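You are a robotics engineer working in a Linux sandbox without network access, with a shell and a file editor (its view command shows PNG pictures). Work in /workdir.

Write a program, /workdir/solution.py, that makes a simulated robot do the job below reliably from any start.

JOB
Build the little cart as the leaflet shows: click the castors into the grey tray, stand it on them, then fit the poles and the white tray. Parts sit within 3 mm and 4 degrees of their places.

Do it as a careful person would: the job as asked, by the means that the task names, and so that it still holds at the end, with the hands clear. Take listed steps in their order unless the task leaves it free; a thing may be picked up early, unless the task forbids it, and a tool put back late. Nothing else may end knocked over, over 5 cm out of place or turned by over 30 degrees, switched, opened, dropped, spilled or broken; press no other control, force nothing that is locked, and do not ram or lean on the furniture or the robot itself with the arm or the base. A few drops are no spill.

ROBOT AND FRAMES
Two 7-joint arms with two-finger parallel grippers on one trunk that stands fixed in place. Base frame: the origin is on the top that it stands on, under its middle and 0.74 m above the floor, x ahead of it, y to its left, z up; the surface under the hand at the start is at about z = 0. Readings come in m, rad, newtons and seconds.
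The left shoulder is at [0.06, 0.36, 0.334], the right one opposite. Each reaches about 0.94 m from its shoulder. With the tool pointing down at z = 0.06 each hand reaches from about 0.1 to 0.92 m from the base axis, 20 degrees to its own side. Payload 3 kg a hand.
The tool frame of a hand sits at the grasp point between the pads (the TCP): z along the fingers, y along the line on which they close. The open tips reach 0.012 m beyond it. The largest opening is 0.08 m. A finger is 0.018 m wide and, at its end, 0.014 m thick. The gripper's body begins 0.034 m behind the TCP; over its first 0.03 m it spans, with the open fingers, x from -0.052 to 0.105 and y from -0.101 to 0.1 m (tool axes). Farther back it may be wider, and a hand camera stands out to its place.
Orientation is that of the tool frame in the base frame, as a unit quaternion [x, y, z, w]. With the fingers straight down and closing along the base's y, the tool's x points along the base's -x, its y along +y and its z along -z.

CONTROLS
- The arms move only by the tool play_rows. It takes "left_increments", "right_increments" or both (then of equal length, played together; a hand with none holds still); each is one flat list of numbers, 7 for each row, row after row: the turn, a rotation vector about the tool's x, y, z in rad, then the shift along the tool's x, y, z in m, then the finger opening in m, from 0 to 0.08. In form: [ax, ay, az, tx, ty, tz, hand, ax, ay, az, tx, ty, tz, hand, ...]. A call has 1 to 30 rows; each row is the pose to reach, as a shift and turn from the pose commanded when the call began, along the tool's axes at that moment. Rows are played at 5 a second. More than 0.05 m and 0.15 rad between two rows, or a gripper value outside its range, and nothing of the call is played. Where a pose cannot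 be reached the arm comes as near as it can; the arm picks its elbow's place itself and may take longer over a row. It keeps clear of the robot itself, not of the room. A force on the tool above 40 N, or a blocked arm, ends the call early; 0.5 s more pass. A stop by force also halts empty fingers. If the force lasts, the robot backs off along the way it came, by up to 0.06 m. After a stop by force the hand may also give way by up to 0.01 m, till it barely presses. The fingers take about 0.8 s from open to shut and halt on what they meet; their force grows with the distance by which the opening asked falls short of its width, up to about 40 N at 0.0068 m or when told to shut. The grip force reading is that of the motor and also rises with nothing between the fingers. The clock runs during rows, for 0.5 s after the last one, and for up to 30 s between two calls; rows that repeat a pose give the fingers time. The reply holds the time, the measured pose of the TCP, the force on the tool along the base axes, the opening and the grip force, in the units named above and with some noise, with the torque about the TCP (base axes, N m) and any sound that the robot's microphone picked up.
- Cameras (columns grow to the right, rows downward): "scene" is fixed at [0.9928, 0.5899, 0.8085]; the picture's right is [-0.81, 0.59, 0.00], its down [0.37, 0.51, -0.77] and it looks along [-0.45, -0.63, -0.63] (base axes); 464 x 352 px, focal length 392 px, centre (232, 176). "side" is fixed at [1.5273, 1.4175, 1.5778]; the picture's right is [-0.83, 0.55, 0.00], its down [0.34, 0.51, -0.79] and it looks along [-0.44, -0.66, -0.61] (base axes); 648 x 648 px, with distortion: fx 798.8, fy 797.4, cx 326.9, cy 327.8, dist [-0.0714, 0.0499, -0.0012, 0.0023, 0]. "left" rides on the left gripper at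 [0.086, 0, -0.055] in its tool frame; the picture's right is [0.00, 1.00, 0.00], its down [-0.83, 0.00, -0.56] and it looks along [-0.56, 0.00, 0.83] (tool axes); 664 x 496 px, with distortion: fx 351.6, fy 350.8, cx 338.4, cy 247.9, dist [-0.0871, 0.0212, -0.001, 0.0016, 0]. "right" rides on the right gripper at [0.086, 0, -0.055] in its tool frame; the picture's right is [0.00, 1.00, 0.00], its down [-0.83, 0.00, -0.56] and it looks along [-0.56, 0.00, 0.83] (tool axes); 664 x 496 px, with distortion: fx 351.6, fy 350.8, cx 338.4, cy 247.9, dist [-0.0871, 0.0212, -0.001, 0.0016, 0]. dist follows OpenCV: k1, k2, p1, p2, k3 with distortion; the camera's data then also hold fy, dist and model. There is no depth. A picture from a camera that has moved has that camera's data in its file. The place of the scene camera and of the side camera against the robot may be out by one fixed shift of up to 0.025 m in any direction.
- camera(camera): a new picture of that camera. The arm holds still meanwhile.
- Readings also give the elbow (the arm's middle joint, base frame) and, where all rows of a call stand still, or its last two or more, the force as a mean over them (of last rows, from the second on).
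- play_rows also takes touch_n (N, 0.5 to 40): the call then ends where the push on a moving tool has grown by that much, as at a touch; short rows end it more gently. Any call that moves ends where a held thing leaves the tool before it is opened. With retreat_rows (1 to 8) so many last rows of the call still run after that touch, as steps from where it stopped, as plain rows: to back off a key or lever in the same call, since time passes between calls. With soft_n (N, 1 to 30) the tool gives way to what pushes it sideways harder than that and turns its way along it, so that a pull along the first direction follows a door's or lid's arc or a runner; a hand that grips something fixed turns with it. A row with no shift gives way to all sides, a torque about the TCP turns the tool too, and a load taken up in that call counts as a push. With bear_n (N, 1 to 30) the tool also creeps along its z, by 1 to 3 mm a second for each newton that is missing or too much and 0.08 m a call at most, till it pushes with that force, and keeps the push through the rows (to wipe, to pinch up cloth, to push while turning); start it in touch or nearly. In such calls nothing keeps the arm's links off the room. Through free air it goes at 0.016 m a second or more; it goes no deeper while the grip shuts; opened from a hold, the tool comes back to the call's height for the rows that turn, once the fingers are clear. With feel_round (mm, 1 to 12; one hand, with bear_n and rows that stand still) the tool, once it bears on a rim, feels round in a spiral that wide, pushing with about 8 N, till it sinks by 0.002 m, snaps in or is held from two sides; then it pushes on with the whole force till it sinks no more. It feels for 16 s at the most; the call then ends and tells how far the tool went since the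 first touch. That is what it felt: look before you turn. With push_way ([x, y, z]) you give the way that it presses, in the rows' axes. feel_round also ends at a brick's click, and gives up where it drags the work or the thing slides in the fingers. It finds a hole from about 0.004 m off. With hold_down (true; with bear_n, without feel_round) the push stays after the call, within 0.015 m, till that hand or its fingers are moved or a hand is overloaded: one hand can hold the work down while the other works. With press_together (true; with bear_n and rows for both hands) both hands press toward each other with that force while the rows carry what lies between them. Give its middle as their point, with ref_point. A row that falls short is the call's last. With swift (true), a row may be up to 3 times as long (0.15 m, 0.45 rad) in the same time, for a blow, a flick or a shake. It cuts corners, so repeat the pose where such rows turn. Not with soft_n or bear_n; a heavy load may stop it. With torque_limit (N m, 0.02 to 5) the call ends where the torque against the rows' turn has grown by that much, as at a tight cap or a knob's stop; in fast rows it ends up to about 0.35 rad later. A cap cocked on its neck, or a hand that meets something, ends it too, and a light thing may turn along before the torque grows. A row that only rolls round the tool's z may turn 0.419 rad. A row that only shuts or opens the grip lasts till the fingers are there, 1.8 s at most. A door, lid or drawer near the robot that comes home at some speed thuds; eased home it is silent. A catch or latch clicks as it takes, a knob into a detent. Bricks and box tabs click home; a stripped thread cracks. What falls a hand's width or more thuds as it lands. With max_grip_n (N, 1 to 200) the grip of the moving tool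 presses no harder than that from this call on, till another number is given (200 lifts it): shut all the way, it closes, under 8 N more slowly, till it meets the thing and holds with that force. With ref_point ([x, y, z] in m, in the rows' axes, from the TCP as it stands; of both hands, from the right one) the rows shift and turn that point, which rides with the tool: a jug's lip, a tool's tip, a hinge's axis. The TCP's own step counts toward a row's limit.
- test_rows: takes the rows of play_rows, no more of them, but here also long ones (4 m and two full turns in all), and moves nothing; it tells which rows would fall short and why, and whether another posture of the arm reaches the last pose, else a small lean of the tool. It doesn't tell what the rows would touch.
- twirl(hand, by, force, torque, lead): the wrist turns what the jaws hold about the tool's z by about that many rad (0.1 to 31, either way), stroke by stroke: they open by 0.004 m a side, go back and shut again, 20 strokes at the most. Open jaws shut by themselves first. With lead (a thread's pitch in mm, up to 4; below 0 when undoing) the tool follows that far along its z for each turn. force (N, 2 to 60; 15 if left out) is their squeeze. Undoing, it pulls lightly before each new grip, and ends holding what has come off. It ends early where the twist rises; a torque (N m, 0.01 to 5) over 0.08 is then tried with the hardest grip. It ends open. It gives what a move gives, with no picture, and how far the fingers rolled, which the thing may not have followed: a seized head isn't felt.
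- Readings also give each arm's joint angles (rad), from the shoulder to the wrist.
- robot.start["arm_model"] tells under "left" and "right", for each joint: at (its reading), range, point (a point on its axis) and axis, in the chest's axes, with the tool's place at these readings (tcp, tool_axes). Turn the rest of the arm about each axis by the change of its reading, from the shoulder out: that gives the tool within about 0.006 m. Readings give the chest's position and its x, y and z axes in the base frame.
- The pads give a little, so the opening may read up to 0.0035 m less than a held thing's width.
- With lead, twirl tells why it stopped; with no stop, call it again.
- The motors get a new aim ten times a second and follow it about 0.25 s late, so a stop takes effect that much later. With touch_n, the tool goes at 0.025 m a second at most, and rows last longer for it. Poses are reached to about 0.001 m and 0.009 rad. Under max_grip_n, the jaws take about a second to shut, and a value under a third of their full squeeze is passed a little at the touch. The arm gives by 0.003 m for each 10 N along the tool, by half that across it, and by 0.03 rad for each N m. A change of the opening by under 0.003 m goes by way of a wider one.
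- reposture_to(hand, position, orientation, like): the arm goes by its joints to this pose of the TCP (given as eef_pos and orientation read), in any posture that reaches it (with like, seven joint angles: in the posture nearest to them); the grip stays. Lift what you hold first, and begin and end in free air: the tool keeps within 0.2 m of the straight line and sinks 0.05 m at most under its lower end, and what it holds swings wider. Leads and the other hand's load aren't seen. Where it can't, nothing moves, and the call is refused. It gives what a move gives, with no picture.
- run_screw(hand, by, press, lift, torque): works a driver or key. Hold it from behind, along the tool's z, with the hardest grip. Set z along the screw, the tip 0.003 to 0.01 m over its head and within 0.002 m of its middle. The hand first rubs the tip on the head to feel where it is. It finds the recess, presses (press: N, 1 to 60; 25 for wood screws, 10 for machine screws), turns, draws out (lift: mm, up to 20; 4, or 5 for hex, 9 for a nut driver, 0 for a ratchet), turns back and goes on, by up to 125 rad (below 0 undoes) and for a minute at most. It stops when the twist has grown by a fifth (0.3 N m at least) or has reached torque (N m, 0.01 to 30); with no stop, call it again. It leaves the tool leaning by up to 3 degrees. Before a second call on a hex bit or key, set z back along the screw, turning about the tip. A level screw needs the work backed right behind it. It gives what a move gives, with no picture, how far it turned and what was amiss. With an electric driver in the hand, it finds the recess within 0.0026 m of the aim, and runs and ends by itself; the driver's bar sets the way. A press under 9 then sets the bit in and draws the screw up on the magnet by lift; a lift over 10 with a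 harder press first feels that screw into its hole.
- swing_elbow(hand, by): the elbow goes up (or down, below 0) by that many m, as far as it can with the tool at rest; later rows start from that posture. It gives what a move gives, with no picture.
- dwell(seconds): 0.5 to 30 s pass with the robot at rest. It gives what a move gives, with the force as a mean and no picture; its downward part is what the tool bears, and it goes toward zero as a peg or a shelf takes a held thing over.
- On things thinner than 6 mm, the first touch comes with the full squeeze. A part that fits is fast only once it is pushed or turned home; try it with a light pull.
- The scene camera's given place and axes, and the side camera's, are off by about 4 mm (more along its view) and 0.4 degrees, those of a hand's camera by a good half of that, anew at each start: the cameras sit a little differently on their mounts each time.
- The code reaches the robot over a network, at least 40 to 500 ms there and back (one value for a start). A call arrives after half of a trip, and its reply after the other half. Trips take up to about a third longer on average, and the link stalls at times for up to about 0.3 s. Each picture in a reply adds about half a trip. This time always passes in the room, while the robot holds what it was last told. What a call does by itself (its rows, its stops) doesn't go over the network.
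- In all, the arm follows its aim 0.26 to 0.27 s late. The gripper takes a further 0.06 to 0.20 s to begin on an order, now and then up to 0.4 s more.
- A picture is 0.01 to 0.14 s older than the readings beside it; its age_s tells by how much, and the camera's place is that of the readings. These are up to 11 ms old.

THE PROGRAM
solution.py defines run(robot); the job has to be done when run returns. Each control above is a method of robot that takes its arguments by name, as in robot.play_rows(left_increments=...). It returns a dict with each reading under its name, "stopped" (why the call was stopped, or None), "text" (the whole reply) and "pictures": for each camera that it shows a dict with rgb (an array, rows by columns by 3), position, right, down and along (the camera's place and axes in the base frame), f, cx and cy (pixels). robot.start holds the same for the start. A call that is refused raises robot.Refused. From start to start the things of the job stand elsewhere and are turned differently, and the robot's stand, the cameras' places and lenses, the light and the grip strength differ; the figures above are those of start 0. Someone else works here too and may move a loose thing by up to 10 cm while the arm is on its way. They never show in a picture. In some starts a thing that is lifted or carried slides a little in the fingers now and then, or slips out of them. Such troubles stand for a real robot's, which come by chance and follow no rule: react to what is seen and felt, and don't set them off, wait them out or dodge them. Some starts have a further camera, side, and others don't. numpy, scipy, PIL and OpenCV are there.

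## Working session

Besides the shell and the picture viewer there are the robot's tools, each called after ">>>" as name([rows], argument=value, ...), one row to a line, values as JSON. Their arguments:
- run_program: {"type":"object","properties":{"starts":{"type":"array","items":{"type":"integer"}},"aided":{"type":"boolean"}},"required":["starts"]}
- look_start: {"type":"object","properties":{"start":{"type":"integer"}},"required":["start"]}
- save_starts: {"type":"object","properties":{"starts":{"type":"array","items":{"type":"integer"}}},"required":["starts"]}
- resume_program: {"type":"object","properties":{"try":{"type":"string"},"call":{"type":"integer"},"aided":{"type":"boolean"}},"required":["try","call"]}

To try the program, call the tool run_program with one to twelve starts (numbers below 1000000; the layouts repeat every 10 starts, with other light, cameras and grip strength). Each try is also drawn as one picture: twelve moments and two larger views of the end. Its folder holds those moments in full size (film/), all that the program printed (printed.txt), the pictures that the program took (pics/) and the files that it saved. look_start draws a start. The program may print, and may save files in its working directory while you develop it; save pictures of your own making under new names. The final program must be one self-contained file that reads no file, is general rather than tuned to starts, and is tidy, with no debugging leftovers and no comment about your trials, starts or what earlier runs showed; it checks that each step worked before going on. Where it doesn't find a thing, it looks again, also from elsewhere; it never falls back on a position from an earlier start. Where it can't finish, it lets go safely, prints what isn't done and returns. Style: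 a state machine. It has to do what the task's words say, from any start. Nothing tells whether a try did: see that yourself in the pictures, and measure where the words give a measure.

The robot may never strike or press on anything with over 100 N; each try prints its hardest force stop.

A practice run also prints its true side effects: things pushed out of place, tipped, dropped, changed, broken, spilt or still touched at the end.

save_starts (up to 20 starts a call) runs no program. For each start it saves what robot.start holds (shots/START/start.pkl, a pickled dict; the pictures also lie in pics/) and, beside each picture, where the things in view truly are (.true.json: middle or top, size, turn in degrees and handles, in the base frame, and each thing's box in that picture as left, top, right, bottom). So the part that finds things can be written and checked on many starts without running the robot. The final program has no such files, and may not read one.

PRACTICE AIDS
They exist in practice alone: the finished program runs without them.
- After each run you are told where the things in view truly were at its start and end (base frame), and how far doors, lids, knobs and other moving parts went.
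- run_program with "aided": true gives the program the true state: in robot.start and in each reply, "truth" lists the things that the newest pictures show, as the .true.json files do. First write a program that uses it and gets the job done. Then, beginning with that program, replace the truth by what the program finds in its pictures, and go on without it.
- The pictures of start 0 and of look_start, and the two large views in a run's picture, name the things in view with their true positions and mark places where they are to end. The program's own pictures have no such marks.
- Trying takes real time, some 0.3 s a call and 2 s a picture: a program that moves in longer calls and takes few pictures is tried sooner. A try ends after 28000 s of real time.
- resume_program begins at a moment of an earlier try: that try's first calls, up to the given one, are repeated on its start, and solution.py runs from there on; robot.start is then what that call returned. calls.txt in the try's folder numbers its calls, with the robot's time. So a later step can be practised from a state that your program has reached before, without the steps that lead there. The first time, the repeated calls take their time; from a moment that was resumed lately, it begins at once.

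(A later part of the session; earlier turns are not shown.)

```bash
cd /workdir && grep -n -B22 -A14 "it fell short" runs/041_start67/trace.txt | cut -c1-210; grep -n -B14 -A40 "held thing left" runs/041_start71/trace.txt | cut -c1-200
```

```text
44-    fit castor pic24 [0.89] moved 0.0 0.1 -> [ 450.04 -548.36   31.14] yaw -94.18 z [-0.0493 -0.4654 -0.8837]
45-    fit castor pic25 [0.91] moved 0.5 1.2 -> [ 450.18 -547.97   30.89] yaw -94.25 z [-0.0412 -0.4821 -0.8752]
46-    fit castor pic25 [0.87] moved 0.4 0.3 -> [ 450.21 -548.31   31.05] yaw -94.52 z [-0.0424 -0.4827 -0.8748]
47-== place call 87 pic 26 t 175 real 178 cpu 17
48-    hold 1 0.75 [ 0.  -0.4 -0.1] 1.6 [-1.3 -0.3  1.5]
49-    hold 5 0.75 [ 0.  -0.4 -0.1] 1.6 [-1.3 -0.3  1.5]
50-    axle 1.6
51-    fit grey tray pic28 [0.85] moved 1.2 0.2 -> [ 472.12 -126.39    0.51] yaw 88.06 z [-0.      0.0007 -1.    ]
52-  miss [-0.1 -1.5 16.9]
53-  [96] play_ r 197.5 {'touch_n': 10.0} stopped in row 10 (right hand): the force on the tool changed by as mu [0.5463, -0.0069, 0.07] F [0.0, 0.6, -1.3] [0.06, -0.3, -0.01] g 0.0356 ['heard: snap']
54-  high 0.6 True [ 0.   0.6 -1.3]
55-== fetch_castor call 98 pic 29 t 200 real 218 cpu 20
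56-plan right castor [ 0.5799 -0.3329  0.0203] tilts 31 70 (0.044, 0.036, 3.0, False) [ 0.6341 -0.4069  0.0519]
57-    fit castor pic29 [0.86] moved 0.9 0.7 -> [ 579.44 -332.72   19.53] yaw 174.36 z [-0.9751  0.1187  0.1874]
58-    fit castor pic29 [0.87] moved 0.4 0.0 -> [ 579.15 -332.68   19.19] yaw 174.38 z [-0.9751  0.1185  0.1872]
59-    fit castor pic30 [0.89] moved 1.5 0.3 -> [ 579.58 -333.15   20.59] yaw 173.05 z [-0.9753  0.1209  0.1846]
60-    fit castor pic30 [0.79] moved 0.4 0.4 -> [ 579.95 -333.23   20.69] yaw 174.12 z [-0.974   0.1216  0.191 ]
61-== place call 107 pic 31 t 219 real 238 cpu 22
62-    hold 1 0.75 [-0.1  0.1  1.6] 2.2 [0. 0. 0.]
63-    hold 5 0.75 [-0.1  0.1  1.6] 2.2 [0. 0. 0.]
64-    axle 7.5
65-    fit board pic31 [1.0] moved 0.7 0.1 -> [ 510.24 -452.77    0.48] yaw 0.21 z [-0.0002  0.      1.    ]
66:place: the right arm stopped: it fell short
67-== recover call 112 pic 32 t 230 real 253 cpu 23
68-== survey call 113 pic 32 t 231 real 254 cpu 23
69-    fit board pic35 [0.94] moved 1.4 0.1 -> [ 510.79 -452.51   -0.76] yaw 0.15 z [-0.0003  0.0001  1.    ]
70-    fit grey tray pic35 [0.91] moved 1.9 0.2 -> [ 473.7  -126.89   -0.35] yaw 87.87 z [ 0.0002  0.0004 -1.    ]
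71-    fit white tray pic35 [0.98] moved 0.0 0.0 -> [464.62 212.67  40.17] yaw 4.08 z [-0.0003  0.001   1.    ]
72-    things boa@-[ 511. -453.   -1.] gre@-[ 474. -127.   -0.] whi@-[465. 213.  40.] cas@gr cas@gr cas@gr cas@ri pol@bo pol@bo pol@bo pol@bo str@-[ 432. -474.   59.]
73-== place call 122 pic 36 t 250 real 282 cpu 25
74-new seat [ 0.4817 -0.1272  0.0501]
75-== lay_down call 125 pic 36 t 270 real 315 cpu 31
76-  [126] play_ r 273.1 {'touch_n': 3} stopped in row 10 (right hand): the force on the tool changed by as mu [0.4833, -0.1276, 0.0575] F [0.1, 0.0, 1.1] [-0.02, 0.01, -0.02] g 0.0354 
77-  laid [ 0.4823 -0.1275  0.0503] [-0.9954  0.0348  0.0896]
78-== survey call 128 pic 36 t 276 real 321 cpu 31
79-    fit board pic39 [0.95] moved 0.7 0.0 -> [ 510.78 -452.33   -0.13] yaw 0.18 z [-0.0007  0.0002  1.    ]
80-    fit grey tray pic39 [0.81] moved 0.5 0.1 -> [ 473.64 -126.71    0.15] yaw 87.81 z [ 0.0002  0.0004 -1.    ]
73-    hold 5 0.66 [ 0.2  0.3 -0.9] 0.1 [ 0.3 -0.   0.3]
74-    hold 75 0.67 [ 0.2  0.3 -0.9] 0.1 [ 0.3 -0.   0.3]
75-    axle 0.1
76-    fit board pic34 [0.64, 0.65] moved 2.2 0.6 -> [ 508.92 -401.23    1.48] yaw -0.61 z [0.0005 0.0002 1.    ]
77-  miss [ 0.4  0.1 15.4]
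78-  [135] play_ r 304.2 {'touch_n': 5.0} stopped in row 10 (right hand): the force on the tool changed by as mu [0.6364, -0.4353, 0.0556] F [0.5, -0.4, 0.3] [-0.04, 0.01, -0.02] g 0.0355 
79-  high 0.2 False [ 0.5 -0.4  0.3]
80-== fetch_castor call 137 pic 35 t 307 real 360 cpu 53
81-plan right castor [ 0.6322 -0.4375  0.0529] tilts 0 0 (0.056, 0.036, 0.0, False) [0.4116 0.0291 0.07  ]
82-    fit castor pic35 [0.77] moved 1.0 0.3 -> [ 632.67 -436.83   53.41] yaw -150.47 z [ 0.0015  0.0029 -1.    ]
83-    fit castor pic35 [0.76] moved 0.3 0.2 -> [ 632.78 -436.76   53.71] yaw -150.48 z [ 0.0034  0.0048 -1.    ]
84-    fit castor pic36 [0.93] moved 1.2 0.4 -> [ 632.29 -437.24   52.69] yaw -150.54 z [-0.0034  0.0039 -1.    ]
85-    fit castor pic36 [0.84] moved 0.3 0.2 -> [ 632.43 -437.05   52.84] yaw -150.66 z [-0.0007  0.0056 -1.    ]
86-== place call 150 pic 37 t 330 real 378 cpu 54
87:  [151] play_ r 336.8  stopped in row 28 (right hand): the held thing left the tool; the comm [0.5837, -0.0515, 0.0931] F [-1.0, 2.1, 0.7] [-0.14, -0.09, 0.01] g 0.0 
88:place: the right arm stopped: stopped in row 28 (right hand): the held thing left the tool; the commanded pose is now the measured one
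89-== recover call 151 pic 37 t 337 real 385 cpu 54
90-== survey call 153 pic 37 t 340 real 387 cpu 54
91-    fit board pic40 [0.93] moved 1.6 0.7 -> [ 508.51 -402.58    0.83] yaw 0.09 z [0.001  0.0007 1.    ]
92-    fit grey tray pic40 [0.94] moved 2.2 0.3 -> [497.99 -93.     0.62] yaw 90.50 z [-0.0017  0.0004 -1.    ]
93-    fit white tray pic40 [0.95] moved 0.2 0.0 -> [495.46 303.94  40.27] yaw -44.55 z [0.0011 0.0011 1.    ]
94-    things boa@-[ 509. -403.    1.] gre@-[498. -93.   1.] whi@-[495. 304.  40.] cas@gr cas@gr cas@gr pol@bo pol@bo pol@bo pol@bo str@-[ 672. -143.   21.]
95-== fetch_castor call 163 pic 41 t 362 real 405 cpu 56
96-stray [ 0.6715 -0.1429  0.0205] [ 0.6735 -0.1492  0.0179] [-0.4764  0.8788 -0.0284] 0.7474751300014452
97-plan right castor [ 0.6735 -0.1492  0.0179] tilts 48 40 (0.068, 0.0445, 4.0, False) [0.409  0.0292 0.0693]
98-    fit castor pic43 [0.9] moved 0.5 0.4 -> [ 673.57 -149.38   18.36] yaw 28.50 z [-0.4759  0.8789 -0.0325]
99-    fit castor pic43 [0.91] moved 0.2 0.2 -> [ 673.6  -149.37   18.53] yaw 28.53 z [-0.4762  0.8787 -0.0345]
100-    fit castor pic44 [0.74] moved 1.9 1.3 -> [ 674.44 -149.24   16.8 ] yaw 28.91 z [-0.4811  0.8759 -0.0372]
101-    fit castor pic44 [0.82] moved 1.4 1.1 -> [ 674.25 -149.15   18.15] yaw 28.95 z [-0.4804  0.8758 -0.0469]
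102-== place call 184 pic 45 t 395 real 434 cpu 62
103-    hold 1 0.71 [1.5 0.3 1.1] 3.3 [0. 0. 0.]
104-    hold 5 0.71 [1.5 0.3 1.1] 3.3 [0. 0. 0.]
105-    hold 75 0.74 [0.7 1.  1.1] 4.2 [0. 0. 0.]
106-    axle 4.2
107-    fit grey tray pic45 [0.68, 0.68] moved 1.6 0.0 -> [499.22 -93.98   1.07] yaw 90.47 z [-0.0016  0.0003 -1.    ]
108-  miss [-0.2 -0.9 16.3]
109-  [191] play_ r 419.1 {'touch_n': 10.0} stopped in row 10 (right hand): the force on the tool changed by as mu [0.4101, 0.0333, 0.0745] F [-0.3, 0.3, 1.8] [-0.14, 0.23, 0.03] g 0.0398 ['heard: sna
110-  high 0.5 True [-0.3  0.3  1.8]
111-== fetch_grey_tray call 193 pic 46 t 422 real 463 cpu 67
112-plan left grey tray [ 0.4992 -0.094   0.0011] tilts 0 90 (0.03, 0.004, 0, True) [ 0.52 -0.04  0.14]
113-    fit grey tray pic46 [0.91] moved 3.3 0.3 -> [498.06 -91.06   0.03] yaw 90.18 z [-0.0017  0.0003 -1.    ]
114-    fit grey tray pic46 [0.92] moved 0.2 0.0 -> [498.09 -91.22  -0.1 ] yaw 90.18 z [-0.0017  0.0003 -1.    ]
115-    fit grey tray pic47 [0.94] moved 1.4 0.0 -> [498.31 -92.6   -0.31] yaw 90.18 z [-0.0019  0.0003 -1.    ]
116-    fit grey tray pic47 [0.92] moved 1.1 0.0 -> [498.21 -91.51  -0.28] yaw 90.15 z [-0.0017  0.0001 -1.    ]
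117-== hand_over call 204 pic 48 t 454 real 486 cpu 67
118-    hold 1 0.49 [ 0.2 -0.5 -0.3] 1.4 [0. 0. 0.]
119-    hold 5 0.49 [ 0.2 -0.5 -0.3] 1.4 [0. 0. 0.]
120-    hold 75 0.57 [-2.6 -2.6  1.2] 1.5 [0. 0. 0.]
121-    hold 1 0.62 [ 1.9  0.3 -0.7] 1.4 [0. 0. 0.]
122-    hold 5 0.62 [ 1.9  0.3 -0.7] 1.4 [0. 0. 0.]
123-    hold 75 0.62 [ 1.9  0.3 -0.7] 1.4 [0. 0. 0.]
124-== place call 214 pic 50 t 488 real 545 cpu 78
125-== lay_down call 220 pic 50 t 503 real 570 cpu 78
126-  [221] play_ r 506.9 {'touch_n': 6} stopped in row 17 (right hand): the force on the tool changed by as mu [0.3885, -0.0704, 0.0767] F [-0.2, 1.2, 0.7] [0.04, 0.05, -0.04] g 0.0042 
127-  laid [ 0.4814 -0.0701  0.0902] [-0.0032 -0.0065  1.    ]
128-== survey call 223 pic 50 t 510 real 579 cpu 78
```

```bash
cd /workdir && sed -n '81,125p' runs/041_start67/trace.txt | grep -v "fit castor\|fit white" | cut -c1-190; echo; sed -n '/== fetch_white_tray/,$p' runs/041_start71/trace.txt | cut -c1-190; grep -E "^(10[7-9]|11[0-3]) " runs/041_start67/calls.txt; cat devrig.py | head -60
```

```text
    things boa@-[ 511. -452.   -0.] gre@-[ 474. -127.    0.] whi@-[465. 213.  40.] cas@gr cas@gr cas@gr pol@bo pol@bo pol@bo pol@bo str@-[ 486. -130.   49.]
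== fetch_castor call 139 pic 40 t 300 real 339 cpu 33
stray [ 0.4859 -0.1304  0.0487] [ 0.4838 -0.1275  0.0503] [-0.9954  0.0344  0.0898] 0.7795627496162306
plan right castor [ 0.4838 -0.1275  0.0503] tilts 55 40 (0.056, 0.036, 0.3, False) [ 0.6209 -0.5006  0.0515]
== place call 151 pic 44 t 325 real 360 cpu 36
    hold 1 0.76 [ 1.1  0.2 -0.7] 0.6 [ 0.8 -0.2  0.6]
    hold 5 0.76 [ 1.1  0.2 -0.7] 0.6 [ 0.8 -0.2  0.6]
    axle 0.6
    fit board pic45 [0.96] moved 1.0 0.1 -> [ 511.08 -451.75    0.69] yaw 0.14 z [-0.0013 -0.0002  1.    ]
  miss [-0.  -0.  16.2]
  [159] play_ r 346.6 {'touch_n': 5.0} stopped in row 6 (right hand): the force on the tool changed by as muc [0.6198, -0.5014, 0.063] F [0.8, -0.6, 0.5] [-0.04, -0.01, 0.0] g 0.0353 
  high 10.6 False [ 0.8 -0.6  0.5]
  [160] play_ r 356.0 {'bear_n': 5.0, 'feel_round': 3, 'push_way': [0.6423762227670357, -0.00309393954303878, 0.7663832043838512]} stopped in row 2 (right hand): it sank and bears again, or 
  felt [0.6 4.6 0.4] False
== fetch_castor call 162 pic 46 t 359 real 399 cpu 38
plan right castor [ 0.6211 -0.5001  0.0523] tilts 0 0 (0.056, 0.036, 0.0, False) [ 0.3904 -0.0005  0.0687]
== place call 172 pic 48 t 380 real 416 cpu 39
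    hold 1 0.9 [-0.6 -0.2 -0.8] 1.2 [0. 0. 0.]
    axle 1.2
    fit grey tray pic48 [0.87] moved 0.9 0.3 -> [ 474.01 -126.74    0.96] yaw 88.06 z [ 0.0005  0.0001 -1.    ]
  miss [-0.8 -1.2 17.7]
  [177] play_ r 391.0 {'touch_n': 10.0} stopped in row 11 (right hand): the force on the tool changed by as mu [0.3899, -0.0001, 0.0629] F [-0.6, 0.0, 0.8] [0.0, -0.28, -0.12] g 0.0355 ['hea
  high 0.1 True [-0.6  0.   0.8]
== fetch_grey_tray call 179 pic 49 t 394 real 431 cpu 40
plan left grey tray [ 0.474  -0.1267  0.001 ] tilts 0 90 (0.03, 0.004, 0, True) [ 0.52 -0.04  0.14]
    fit grey tray pic49 [0.92] moved 1.3 0.3 -> [ 473.59 -126.25   -0.17] yaw 87.75 z [ 0.0004  0.0001 -1.    ]
    fit grey tray pic49 [0.92] moved 0.2 0.0 -> [ 473.62 -126.44   -0.32] yaw 87.75 z [ 0.0005  0.0002 -1.    ]
    fit grey tray pic50 [0.92] moved 1.1 0.0 -> [ 473.47 -127.44   -0.71] yaw 87.79 z [ 0.0004  0.0002 -1.    ]
    fit grey tray pic50 [0.94] moved 0.6 0.0 -> [ 473.54 -126.89   -0.67] yaw 87.77 z [ 0.0001  0.0002 -1.    ]
== hand_over call 190 pic 51 t 421 real 452 cpu 40
    hold 1 0.58 [-0.7 -1.5  0.7] 1.2 [0. 0. 0.]
    hold 5 0.58 [-0.7 -1.5  0.7] 1.2 [0. 0. 0.]
    hold 75 0.59 [-2.7 -2.3  0.3] 1.9 [0. 0. 0.]
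    hold 1 0.66 [ 2.   0.7 -0.8] 1.7 [0. 0. 0.]
    hold 5 0.66 [ 2.   0.7 -0.8] 1.7 [0. 0. 0.]
    hold 75 0.66 [ 2.   0.7 -0.8] 1.7 [0. 0. 0.]

== fetch_white_tray call 293 pic 66 t 641 real 702 cpu 84
plan left white tray [0.4956 0.3041 0.0401] tilts 0 0 (0.036, 0.0035, 0.0, False) [ 0.4806 -0.0701  0.267 ]
    fit white tray pic66 [0.87] moved 0.2 0.1 -> [495.58 303.93  40.05] yaw -44.45 z [0.0014 0.001  1.    ]
    fit white tray pic66 [0.87] moved 0.1 0.0 -> [495.61 303.9   40.03] yaw -44.44 z [0.0015 0.0007 1.    ]
    fit white tray pic67 [0.5, 0.56] moved 21.3 0.1 -> [514.79 294.55  39.95] yaw -44.51 z [0.0016 0.0009 1.    ]
    fit white tray pic67 [0.37, 0.38] moved 0.0 0.0 -> [514.79 294.55  39.95] yaw -44.51 z [0.0016 0.0009 1.    ]
== place call 302 pic 68 t 663 real 720 cpu 85
    hold 1 0.33 [-0.6  0.   0.5] 1.1 [0. 0. 0.]
    hold 5 0.33 [-0.6  0.   0.5] 1.1 [0. 0. 0.]
    hold 75 0.33 [-0.6  0.   0.5] 1.1 [0. 0. 0.]
place: it does not show how the white tray lies in the fingers
== recover call 307 pic 70 t 673 real 742 cpu 92
== survey call 308 pic 70 t 682 real 749 cpu 92
    fit board pic73 [0.9] moved 0.4 0.0 -> [ 508.75 -402.44    0.77] yaw 0.09 z [0.0014 0.0011 1.    ]
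    fit grey tray pic73 [0.3, 0.49] moved 0.0 0.0 -> [480.42 -70.1   89.95] yaw -90.12 z [0.0008 0.0003 1.    ]
level [ 0.4679 -0.0859  0.0876] [ 0.0001 -0.0001  1.    ] 0.24714908312805697
leaning [ 0.447  -0.1747  0.2782] [-0.3792 -0.531   0.7578] 0.22964135127177204
    fit grey tray pic73 [0.25, 0.47] moved 0.0 0.0 -> [467.91 -85.91  87.62] yaw -85.12 z [ 0.0001 -0.0001  1.    ]
survey: the grey tray is not found
== recover call 317 pic 74 t 704 real 788 cpu 105
== set_down call 318 pic 74 t 717 real 800 cpu 105
== lay_down call 320 pic 74 t 727 real 809 cpu 105
  [321] play_ l 729.9 {'touch_n': 6} stopped in row 13 (left hand): the force on the tool changed by as muc [0.4796, 0.1149, 0.049] F [-0.1, 0.7, -1.0] [-0.11, -0.07, 0.0] g 0.0036 
  laid [0.4792 0.2082 0.0538] [-0.005  -0.0026  1.    ]
== survey call 323 pic 74 t 733 real 814 cpu 105
    fit board pic77 [0.97] moved 0.4 0.0 -> [ 508.51 -402.63    0.54] yaw 0.12 z [0.0015 0.0012 1.    ]
level [ 0.4728 -0.0785  0.0888] [ 0.0003 -0.0007  1.    ] 0.7458963128993603
leaning [ 0.4728 -0.0785  0.0888] [ 0.0011 -0.0012  1.    ] 0.7450507872642587
    fit grey tray pic77 [0.86] moved 0.0 0.0 -> [472.8  -78.47  88.82] yaw -81.71 z [ 0.0004 -0.0009  1.    ]
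    fit white tray pic77 [0.44, 0.43] moved 0.0 0.0 -> [480.   210.    41.79] yaw -0.11 z [0.005  0.0014 1.    ]
level [0.5532 0.2116 0.0404] [ 0.0004 -0.0001  1.    ] 0.9502256318766721
    fit white tray pic77 [0.95] moved 0.0 0.0 -> [553.23 211.57  40.37] yaw 0.14 z [ 0.0006 -0.0001  1.    ]
    things boa@-[ 509. -403.    1.] cas@gr cas@gr cas@gr cas@gr pol@gr pol@gr pol@gr pol@gr gre@-[473. -78.  89.] whi@-[553. 212.  40.]
== fetch_white_tray call 332 pic 78 t 750 real 839 cpu 119
plan left white tray [0.5532 0.2116 0.0404] tilts 0 0 (0.036, 0.0035, 0.0, False) [ 0.4729 -0.0786  0.2658]
    fit white tray pic78 [0.88] moved 0.8 0.1 -> [553.33 212.38  40.32] yaw 0.05 z [ 0.0008 -0.0002  1.    ]
    fit white tray pic78 [0.89] moved 0.0 0.0 -> [553.36 212.37  40.32] yaw 0.04 z [ 0.001  -0.0003  1.    ]
    fit white tray pic79 [0.86] moved 0.4 0.0 -> [553.44 212.55  39.98] yaw 0.09 z [ 0.0013 -0.0004  1.    ]
    fit white tray pic79 [0.85] moved 0.3 0.1 -> [553.65 212.45  40.06] yaw 0.03 z [ 0.0018 -0.0002  1.    ]
== place call 341 pic 80 t 782 real 861 cpu 119
    hold 1 0.83 [-1.7 -0.7 -0.6] 0.4 [0. 0. 0.]
    fit grey tray pic81 [0.81] moved 1.1 0.1 -> [473.76 -78.88  89.04] yaw -81.80 z [ 0.0002 -0.0007  1.    ]
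  miss [ 0.1 -0.4 24.9]
  [349] play_ l 799.7 {'touch_n': 5.0} stopped in row 14 (left hand): the force on the tool changed by as muc [0.5659, -0.0642, 0.2612] F [-0.2, -0.1, -1.6] [0.03, -0.17, -0.01] g 0.0039 
  high 0.4 False [-0.2 -0.1 -1.6]
== inspect call 351 pic 82 t 802 real 884 cpu 119
    fit grey tray pic83 [0.74] moved 0.4 0.0 -> [473.53 -78.89  89.32] yaw -81.81 z [ 0.0001 -0.0006  1.    ]
    fit white tray pic83 [0.89] moved 0.5 0.1 -> [473.42 -78.79 266.79] yaw -81.83 z [ 0.0014 -0.0003  1.    ]
  gaps [0.5719 0.5864 0.3744 0.36  ] [-0.0002 -0.0001  0.1775]
== finish call 356 pic 84 t 814 real 894 cpu 120
The cart is built.
107 219.1 s play_rows
108 226.1 s play_rows
109 227.2 s play_rows
110 227.3 s camera
111 229.0 s play_rows
112 229.9 s reposture_to
113 231.1 s play_rows
"""dev wrapper: logs pictures, prints calls"""
import sys,os,pickle,time,atexit
sys.path.insert(0,'/workdir')
import numpy as np
np.set_printoptions(precision=4,suppress=True,linewidth=200)
class Spy:
    def __init__(s,robot,verbose=True,start=None):
        s._r=robot; s.Refused=robot.Refused; s.start=dict(robot.start); s.verbose=verbose; s.tag=''; s.n=0
        s.first=start
        s.rd=robot.start; s.f=open('log.pks','wb'); s.truth=robot.start.get('truth'); s.calls=0
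    def camera(s,camera):
        r=s._r.camera(camera=camera); s.truth=r.get('truth'); s.calls+=1
        pickle.dump(dict(rd={k:v for k,v in s.rd.items() if k not in('pictures','arm_model')},pic=r['pictures'][camera],cam=camera,tag=s.tag,truth=r.get('truth'),call=s.calls),s.f); s.f.flush(); s.n+=1
        return r
    def __getattr__(s,name):
        def call(**kw):
            r=getattr(s._r,name)(**kw); s.calls+=1
            if name=='test_rows': return r
            s.rd=r
            h=kw.get('hand') or ('left' if 'left_increments' in kw else 'right')
            extra=[l for l in r['text'].split('\n') if not l.startswith(('left','right','chest','t:','stops so far'))]
            opts={k:v for k,v in kw.items() if 'increments' not in k and k not in('hand','position','orientation','like')}
            if s.verbose or r['stopped'] or extra:
                print(f'  [{s.calls}]',name[:5],h[0],r['t'],opts or '',(r['stopped'] or '')[:70],r[h+'_eef_pos'],'F',r[h+'_wrist_force'],r[h+'_torque'],'g',r[h+'_grip_width'],[e[:150] for e in extra if e!=r['stopped']] or '')
            return r
        return call
    def tell(s,name):
        r=s.camera('scene'); out=[t for t in r['truth'] if name in t['name']]
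        for t in out: print('   T',t['name'],t['centre'],t['yaw'],t['tilt'],t['foot_top_z'])
        return out
def resumed(robot,path,verbose=True):
    import cart
    st=pickle.load(open(path,'rb')); spy=Spy(robot,verbose); spy.start=st['start']; rig=cart.Rig(spy)
    rig.call('dwell',seconds=0.5)
    for a,l in zip((rig.left,rig.right),st['lens']):
        a.lens=l; a.aim=a.tool; a.opening=0 if a.read('finger_force')>5 else min(0.08,a.width)
    return spy,rig,st
def cam(pos,yaw,pitch):
    import cart
    T=cart.tool([0,0,0],yaw,pitch); return cart.shifted(T,np.array(pos)-T[:3,:3]@cart.CAMERA_AT)
def desc(T): return f"{np.round(T[:3,3]*1000,2)} yaw {np.degrees(np.arctan2(T[1,0],T[0,0])):.2f} z {np.round(T[:3,2],4)}"
```

```bash
cd /workdir && ls && wc -l src/*.py && grep -n "def check_place" -A70 src/h_job.py
```

```text
__pycache__
build.sh
bundle.py
cart.py
cart_run.py
dev.py
devrig.py
devrun.py
drops
e1.py
e10.py
e2.py
e3.py
e4.py
e5.py
e6.py
e7.py
e8.py
e9.py
ed.py
exp_full.py
final.sh
go.sh
heat.py
last.sh
lint.py
lst.py
mont.py
off.py
pics
runs
setbacks
shots
sim.py
slips.py
solution.py
src
st.sh
start0
t1.py
t10.py
t11.py
t12.py
t13.py
t14.py
t15.py
t16.py
t17.py
t18.py
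t19.py
t2.py
t20.py
t21.py
t22.py
t23.py
t24.py
t25.py
t26.py
t27.py
t28.py
t29.py
t3.py
t30.py
t31.py
t32.py
t33.py
t34.py
t35.py
t36.py
t37.py
t38.py
t39.py
t4.py
t40.py
t41.py
t42.py
t43.py
t44.py
t45.py
t46.py
t47.py
t48.py
t49.py
t5.py
t50.py
t51.py
t52.py
t53.py
t54.py
t55.py
t56.py
t57.py
t58.py
t59.py
t6.py
t60.py
t61.py
t62.py
t63.py
t64.py
t65.py
t66.py
t67.py
t68.py
t69.py
t7.py
t70.py
t71.py
t72.py
t73.py
t74.py
t75.py
t76.py
t77.py
t8.py
t9.py
tr.sh
v
   225 src/a_geometry.py
   211 src/b_models.py
   259 src/c_pictures.py
   365 src/d_search.py
   424 src/e_arms.py
   331 src/f_scene.py
   306 src/g_planning.py
   576 src/h_job.py
  2697 total
328:    def check_place(self, part, pictures):
329-        """See that a part is where it should be: on the table, or in the other hand with its shaded side showing."""
330-        if part.holder:
331-            self.check_hold(pictures, 0.35)
332-        elif pictures[-1].inside(pictures[-1].project(part.centre), 30):
333-            sigmas = FLAT if part in self.scene.trays else NEAR
334-            if not self.scene.confirm(part, pictures[-1:], sigmas):
335-                raise Trouble(f"the {part.kind} is not where it was")
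336-            self.scene.confirm(part, pictures, sigmas)
337-
338-    def note_hold(self):
339-        arm = self.part.holder
340-        arm.load = [solid.moved(inverse(arm.tool)) for solid in self.scene.whole(self.part)]
341-        self.grasp = self.grasp._replace(frame=inverse(self.part.local))
342-
343-    def holds(self):
344-        return self.part.holder.width > max(0.6 * self.grasp.width, EMPTY)
345-
346-    def check_grip(self):
347-        if not self.holds():
348-            raise Trouble(f"the {self.part.kind} has slipped out of the fingers")
349-
350-    def check_hold(self, pictures, least_share=0.58):
351-        """See how the part lies in the fingers now: it may have slid out a little, or else sideways, or turned.
352-
353-        The pictures of the two hands are brought to agree on it.
354-        """
355-        self.check_grip()
356-        part, hand = self.part, self.part.holder.tool
357-        views = [picture.of_the_load() for picture in pictures]
358-        screens = self.scene.screens() + self.scene.riding(part)
359-        outward = [pose(z * Z) for z in (0, 0.007, 0.014, 0.021, 0.028)]
360-        otherwise = [slide @ change for slide in outward for change in
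361-                     [pose(x * X) for x in (-0.016, -0.008, 0.008, 0.016)]
362-                     + [pose(rotation=turn(axis, angle)) for axis in (Y, Z) for angle in (-18, 18)]
363-                     + [pose(rotation=turn(X, a) @ turn(Y, b)) for a in (-4, 4) for b in (-4, 0, 4)]]
364-        fits = []
365-        for changes, enough in ((outward[:1], 0.8), (outward[1:], 0.74), (otherwise, least_share)):
366-            guesses = [hand @ change @ part.local for change in changes]
367-            fits += [fit_in_hand(part.model, guess, views, 0.004, screens, hand) for guess in guesses]
368-            best = max(fits, key=lambda found: found[1] - np.dot(gap_between(found[0], part.frame), (1.5, 1 / 300)))[0]
369-            frame, share, offsets = fit_in_hand(part.model, best, views, 0.002, screens, hand)
370-            print("    hold", len(fits), round(share, 2), np.round((inverse(hand) @ frame - part.local)[:3, 3] * 1000, 1), round(gap_between(frame, part.frame)[1], 1), np.round(offsets[-1] * 1000, 1))  # dev
371-            if share > enough:
372-                for picture, offset in zip(pictures, offsets):
373-                    picture.given = shifted(picture.given, offset)
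374-                if part.kind == "castor":
375-                    frame = turned_on_axle(frame, pictures, screens, 0.0 if self.misses > 1 else 0.04)
376-                    print("    axle", np.round(gap_between(frame, part.frame)[1], 1))  # dev
377-                part.put(frame, part.holder)
378-                self.note_hold()
379-                return
380-        raise Trouble(f"it does not show how the {part.kind} lies in the fingers")
381-
382-    # ---- placing
383-
384-    def choose_seat(self):
385-        """The seat that was planned for the part in hand, or another if that one no longer does."""
386-        arm, planner = self.part.holder, self.planner(self.part.holder, self.part)
387-        if not (np.isfinite(planner.strain(self.grasp, seat_frame(self.seat)))
388-                and planner.carry(arm.aim, arm.joints, self.grasp, self.seat)):
389-            plan = planner.choose(held=self.grasp)
390-            if plan is None:
391-                raise Trouble(f"there is no way to put the {self.part.kind} anywhere")
392-            self.seat = plan.seat
393-            print("new seat", seat_frame(self.seat)[:3, 3])  # dev
394-        return self.seat
395-
396-    def hand_over(self):
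397-        """Turn a tray on edge by its rib, and take it from its open side with the other hand."""
398-        tray, giver = self.part, self.use(self.part.holder)
```

```bash
cd /workdir && sed -n 1,330p src/h_job.py
```

```text
# --------------------------------------------------------------------------------- job

CASTOR_ON_TREAD = [pose(0.0225 * Z, turn(Y, angle)) for angle in (85, -135)]
CASTOR_ON_FACE = [pose(0.02 * Z, turn(X, angle)) for angle in (90, -90)]
POLE_AT_REST = pose(POLE_RADIUS * Z, turn(Y, -90))
EMPTY = 0.001
CART_PLACE = np.array([0.48, -0.07])
HANDOVER_PLACES = [(0.52, y, z) for y in (-0.04, 0.05, 0.22) for z in (0.14, 0.18, 0.24, 0.32)]
CALIBRATION_VIEWS = [((0, 0, 0.34), 0, 25), ((-0.11, 0, 0.292), 0, 0), ((0, 0.07, 0.35), 90, 15),
                     ((0.1, 0, 0.292), 160, 0), ((0, 0, 0.34), 160, 25)]
SURVEY_PLACES = [(0.52, 0.0, 0), (0.44, 0.08, 0), (0.60, -0.05, 0), (0.50, 0.05, 30)]


class Job:
    """The state machine.  Each state does one step and returns the next state."""

    MOST_STEPS = 400
    MOST_SETBACKS = 8

    def __init__(self, robot):
        self.rig, self.scene = Rig(robot), Scene()
        self.left, self.right = self.rig.left, self.rig.right
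        self.calibrated = self.cart_placed = self.built = False
        self.overview = []
        self.part = self.grasp = self.seat = None
        self.failed_picks, self.laid, self.hemmed_in, self.parking = [], [], [], []
        self.misses = self.snags = self.setbacks = self.parts_fitted = 0

    def run(self):
        state = self.survey
        for _ in range(self.MOST_STEPS):
            try:
                state = state()
            except Trouble as trouble:
                self.setbacks += 1
                print(f"{state.__name__}: {trouble}")
                state = self.recover if self.setbacks <= self.MOST_SETBACKS else None
            if state is None:
                break
        self.finish()

    # ---- moving and looking

    def rest(self, arm):
        """Take an arm to its own side of the table; tells whether there was a way."""
        target = tool([0.45, 0.47 * arm.sign - 0.04, 0.38], -45 * arm.sign)
        return gap_between(arm.aim, target)[0] < 0.02 or arm.try_travel(target, self.scene.obstacles())

    def use(self, arm):
        """Get the other arm out of the way of this one."""
        if not (self.rest(arm.other) or self.rest(arm) and self.rest(arm.other)):
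            raise Trouble(f"the {arm.other.side} arm has no clear way to its side")
        return arm

    def arms_for(self, point):
        """Both arms, the handier one first."""
        return (self.left, self.right) if point[1] > 0.1 else (self.right, self.left)

    def look_from(self, arm, position, yaw, pitch):
        """A picture from this place of the camera, in a list that is empty if there is no way there."""
        there = arm.try_travel(camera_pose(position, yaw, pitch), self.scene.obstacles(), least_room=0.02)
        return [arm.look()] if there else []

    def look_toward(self, arm, point, screens, choices, earlier=()):
        """The same for the first choice of distance, yaw and pitch that gives a new and open view of a point."""
        probes = point + 0.02 * np.array([Z, Z + X, Z - X, Z + Y, Z - Y])
        probes = probes[[all(solid.distance(probe) > 0.008 for solid in screens) for probe in probes]]
        for distance, yaw, pitch in choices:
            looks = tool((0, 0, 0), yaw, pitch)[:3, :3] @ turn(Y, 8) @ CAMERA_LOOKS
            eye = point - distance * looks
            if hidden(screens, eye, probes).any() or any(angle_between(looks, point - p.eye) < 20 for p in earlier):
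                continue
            for picture in self.look_from(arm, eye, yaw, pitch):
                return [picture]
        return []

    def look_at(self, arm, point, distance, count=1):
        """Pictures of what is at a point, from different directions above it; fewer if there are no more open views."""
        screens, pictures = [solid for solid in self.scene.screens() if solid.distance(point) > 0.015], []
        for _ in range(count):
            choices = itertools.product(distance + np.array([0, 0.06, 0.13, 0.2]),
                                        yaw_of(arm.aim) + np.array([0, 60, -60, 120, -120, 180]), (22, 0, 45))
            pictures += self.look_toward(arm, point, screens, choices, pictures)
        return pictures

    def look_round(self, arm, point, distance):
        """Pictures of a point from above and from four sides."""
        return [picture for yaw in (-60, 30, 120, 210) for picture in self.look_toward(
            arm, point, [], itertools.product((distance, distance + 0.07), (yaw, yaw - 25, yaw + 25), (0, 12)))]

    def side_views(self, arm, point):
        """A low and a higher picture of a point, from the arm's own side of the table and past the other hand."""
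        yaws, screens = -arm.sign * np.array([90, 65, 115, 40]), arm.other.placed(HAND_SOLIDS)
        return [picture for pitch in (-35, -10) for picture in self.look_toward(
            arm, point, screens, itertools.product((0.38, 0.31, 0.46), yaws, [pitch]))]

    # ---- taking stock

    def survey(self):
        """Look at the whole table; after each further setback from other places.  A hand with a part keeps still."""
        x, aside, yaw = SURVEY_PLACES[max(self.setbacks - 1, 0) % len(SURVEY_PLACES)]
        busy = self.part.holder if self.part else None
        pictures = []
        for arm, places in ((self.left, (0.05, 0.32)), (self.right, (-0.53, -0.25))):
            if arm is busy:
                continue
            if not busy and (arm is self.right or self.overview):
                self.use(arm)
            own = [picture for y in places for picture in self.look_from(arm, (x, y + aside, 0.48), yaw, 32)]
            if arm.lens.table is None and own:
                arm.lens.learn_colours(own)
            pictures += own
        if busy:
            pictures += self.side_views(busy.other, self.scene.grey.centre * (1, 1, 0))
        if not pictures:
            raise Trouble("neither camera gets over the table")
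        self.overview = pictures
        return self.take_stock if self.calibrated else self.calibrate_cameras

    def calibrate_cameras(self):
        """Learn how each camera sits from views of the grey tray, keeping above all else that may stand there."""
        self.scene.unknown = [anything_below(0.2)]
        grey = glimpse_grey_tray(self.overview)
        for arm in (self.right, self.left):
            self.use(arm)
            pictures = []
            for offset, yaw, pitch in CALIBRATION_VIEWS:
                position = grey[:3, 3] + np.array(offset) * (1, arm.sign, 1)
                pictures += self.look_from(arm, position, -arm.sign * yaw, pitch)
            if len(pictures) < 3:
                raise Trouble(f"the {arm.side} camera gets too few views of the grey tray")
            (correction, grey), share = calibrate(pictures, GREY_TRAY, grey)
            print("calibrated", len(pictures), share, correction[:3, 3] * 1000)  # dev
            if share < 0.75:
                raise Trouble("the views of the grey tray disagree")
            arm.lens.correction = correction
        self.calibrated = True
        return self.take_stock

    def take_stock(self):
        self.scene.update(self.overview)
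        return self.decide

    def decide(self):
        """Go on with the part in hand, or with the first step of the leaflet that is not done."""
        scene, grey = self.scene, self.scene.grey
        if len(scene.on(grey)) > self.parts_fitted:
            self.parts_fitted, self.setbacks, self.laid = len(scene.on(grey)), 0, []
        if self.part:
            return self.hand_over if self.part in scene.trays and self.grasp.rough and not self.parking else self.place
        if len(scene.on(grey, "castor")) < 4:
            return self.fetch_castor
        self.cart_placed |= scene.cart_stands and np.linalg.norm(grey.centre[:2] - CART_PLACE) < 0.08
        if not (scene.cart_stands and self.cart_placed):
            return self.fetch_grey_tray
        if not scene.poles_fitted:
            return self.fetch_pole if scene.count("pole") >= 4 else self.seek_pole
        return self.inspect if scene.white.carrier is grey else self.fetch_white_tray

    # ---- where a part may go

    def planner(self, arm, part):
        """A planner with the part's seats in the cart, and with those from which it can be taken anew."""
        scene, grey, board = self.scene, self.scene.grey, self.scene.board
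        if self.parking:
            tiers = [self.parking]
        elif part.kind == "castor":
            rests = CASTOR_ON_FACE if abs(part.frame[2, 1]) > 0.7 else CASTOR_ON_TREAD
            stances = [frame for rest in rests for frame in spun(rest, 45)]
            tiers = [[Seat(grey, frame, 0.012, 10.0, 4 * (grey.frame @ frame)[:2, 3].sum())
                      for frame in scene.free_seats(grey, CART_CASTOR_SEATS)],
                     [Seat(board, frame @ pose(SHOULDER, turn(Z, yaw)) @ pose(-SHOULDER), 0.011, 5.0)
                      for frame in scene.free_seats(board, BOARD_CASTOR_SEATS) for yaw in range(0, 360, 30)],
                     [Seat(None, frame) for frame in scene.belly_seats(part, stances)]
                     + self.table_seats(part, stances, part.centre)]
        elif part.kind == "pole":
            tiers = [self.pole_seats(grey, CART_POLE_SEATS, SOCKET_DEPTH),
                     self.pole_seats(board, BOARD_POLE_SEATS, 0.03),
                     self.table_seats(part, spun(POLE_AT_REST, 45), part.centre)]
        elif part is grey:
            tiers = [self.table_seats(part, spun(pose(CART_HEIGHT * Z, turn(Z, 90)), 180), CART_PLACE),
                     self.air_seats(arm)]
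        else:
            tiers = [[Seat(grey, frame, WHITE_SOCKET_DEPTH, 5.0) for frame in spun(pose(TOP_ABOVE_CART * Z), 180)],
                     self.air_seats(arm)]
        if part not in scene.trays:
            tiers[-1] = [seat for seat in tiers[-1] if not among(seat.local, self.laid)]
        return Planner(scene, arm, part, tiers, self.failed_picks)

    def pole_seats(self, carrier, frames, depth):
        return [Seat(carrier, turned @ pose(rotation=turn(X, end)), depth, 6.0, 2 * (carrier.frame @ frame)[0, 3])
                for frame in self.scene.free_seats(carrier, frames) for turned in spun(frame, 30) for end in (0, 180)]

    def table_seats(self, part, stances, near):
        step, depth = (5, 0.02) if part in self.scene.trays else (15, 0.0)
        places = self.scene.table_seats(part, stances, near, step)
        return [Seat(None, frame, depth, cost=cost) for frame, cost in places]

    @staticmethod
    def air_seats(giver):
        """Where a hand may hold a tray with its open side toward the other hand: low, and best on its long side."""
        on_edge = turn(X, 90 * giver.sign)
        return [Seat(None, pose(place, on_edge @ turn(Z, roll)), cost=25 * place[2] + 8 * place[1] + roll % 180 / 90)
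                for place in HANDOVER_PLACES for roll in range(0, 360, 90)]

    # ---- fetching

    def fetch_castor(self):
        """Those on the board go first, which makes room for the loose ones."""
        scene = self.scene
        for stray in sorted(scene.on(None, "stray"), key=lambda thing: -thing.centre[0]):
            if scene.count("castor") < 4 and not scene.on(scene.board, "castor"):
                self.identify(stray)
        return self.fetch(scene.on(scene.board, "castor") + scene.on(None, "castor"), "castor")

    def identify(self, stray):
        """Look closely at a loose thing, and enter how it lies if it is a castor.  Tells whether it is."""
        scene, frame, share = self.scene, stray.frame, 0.0
        pictures = self.look_at(self.use(self.arms_for(stray.centre)[0]), stray.centre, 0.22, 2)
        if pictures:
            floors = [solid for thing in (scene.board, *scene.trays) for solid in thing.solids]
            frame, share = best_of([locate_castor(stray.centre, pictures, scene.screens(stray), floors),
                                    fit(CASTOR, stray.frame, pictures, NEAR, 0.004, scene.screens(stray))])
        print("stray", stray.centre, frame[:3, 3], frame[:3, 2], share)  # dev
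        if share > SURE:
            stray.kind, stray.model = "castor", CASTOR
            stray.put(frame, None)
        else:
            stray.kind = "unknown"
        return share > SURE

    def fetch_grey_tray(self):
        return self.fetch([self.scene.grey], "grey tray")

    def seek_pole(self):
        """Look for a lost pole round whatever is not explained, then in the grey tray, then at the board."""
        scene = self.scene
        places = [thing.centre for thing in scene.things if thing.kind in ("stray", "unknown")]
        scene.unknown = [anything_below(0.25)]
        for place in places[:2] + [scene.grey.centre, scene.board.centre, scene.white.centre]:
            arm = self.use(self.arms_for(place)[0])
            pictures = self.look_round(arm, place * (1, 1, 0) + 0.06 * Z, 0.42)
            guess = scene.guess_pole(pictures)
            if guess is not None and scene.enter_pole(guess, pictures + self.look_at(arm, guess[:3, 3], 0.28, 2)):
                scene.unknown = []
                return self.decide
        raise Trouble("a pole is not found")

    def fetch_pole(self):
        return self.fetch(self.scene.on(None, "pole") + self.scene.on(self.scene.board, "pole"), "pole")

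    def fetch_white_tray(self):
        return self.fetch([self.scene.white], "white tray")

    def fetch(self, parts, name):
        """Take one of the parts.  If the hands have no room at them, even after a second look, make some."""
        if not parts:
            raise Trouble(f"no further {name} is found")
        self.parking = []
        if self.pick_up(parts):
            self.hemmed_in = []
            return self.decide
        first_time, self.hemmed_in, self.failed_picks = not self.hemmed_in, parts, []
        if first_time or parts[0] in self.scene.trays:
            raise Trouble(f"there is no way to take a {name}")
        return self.make_room

    def make_room(self):
        """Take a tray that is in the way, to put it down a little aside."""
        parts, self.hemmed_in = self.hemmed_in, []
        for rank, part in itertools.product((0, 1), parts):
            for tray, seats in clearings(self.scene, self.use(self.arms_for(part.centre)[rank]), part):
                self.parking = seats
                if self.pick_up([tray]):
                    return self.decide
        raise Trouble(f"there is no way to make room at a {parts[0].kind}")

    def pick_up(self, parts):
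        """Go for the first of the parts for which there is a plan, and lift it.  Tells whether there was a plan."""
        for rank, part in itertools.product((0, 1), parts):
            belly_up = part in self.scene.trays and part.frame[2, 2] < 0
            arm = self.use(((self.left, self.right) if belly_up else self.arms_for(part.centre))[rank])
            planner = self.planner(arm, part)
            plan = planner.choose(part.frame)
            if plan:
                print("plan", arm.side, part.kind, part.centre, "tilts", round(tilt(part.frame @ plan.grasp.frame)), round(tilt(seat_frame(plan.seat) @ plan.grasp.frame)), plan.grasp[1:], seat_frame(plan.seat)[:3, 3])  # dev
                self.seat, self.misses, self.snags = plan.seat, 0, 0
                self.failed_picks.append(part.frame @ plan.grasp.frame)
                shifts = planner.way_out(part.frame, plan.grasp)
                if self.take(arm, part, plan.grasp):
                    self.failed_picks = []
                    for way in shifts:
                        arm.shift(way, 0.008)
                    self.check_grip()
                elif len(self.failed_picks) % 3 == 0:
                    raise Trouble(f"the way to the {part.kind} is not clear")
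                return True
        return False

    def take(self, arm, part, grasp):
        """Come up to a part, making sure on the way that it is still there, and close on it.

        Tells whether the way to it was still clear after these closer looks.
        """
        scene, pictures = self.scene, []
        arm.opening = grasp.opening
        for distance in (0.14, LIFT):
            target = part.frame @ grasp.frame
            then = [target] if distance == LIFT else []
            if arm.try_travel(withdrawn(target, distance), scene.obstacles(), then, 0.1 * distance):
                pictures.append(arm.look())
                self.check_place(part, pictures)
        target = part.frame @ grasp.frame
        if not arm.try_travel(withdrawn(target, LIFT), scene.obstacles(), [target]):
            return False
        blocked = arm.feel(target, 4) and gap_between(arm.tool, target)[0] > 0.004
        frame = part.frame
        if blocked or not max(0.7 * grasp.width - 0.002, EMPTY) < arm.grip(0.0) < grasp.width + 0.005:
            arm.grip(grasp.opening)
            arm.move(withdrawn(arm.aim, LIFT), 0.01)
            raise Trouble(f"the fingers did not {'get round' if blocked else 'close on'} the {part.kind}")
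        part.put(frame, arm)
        part.local[1, 3] = inverse(grasp.frame)[1, 3]
        self.part, self.grasp = part, grasp._replace(width=arm.width)
        self.note_hold()
        return True

    def check_place(self, part, pictures):
        """See that a part is where it should be: on the table, or in the other hand with its shaded side showing."""
        if part.holder:
```

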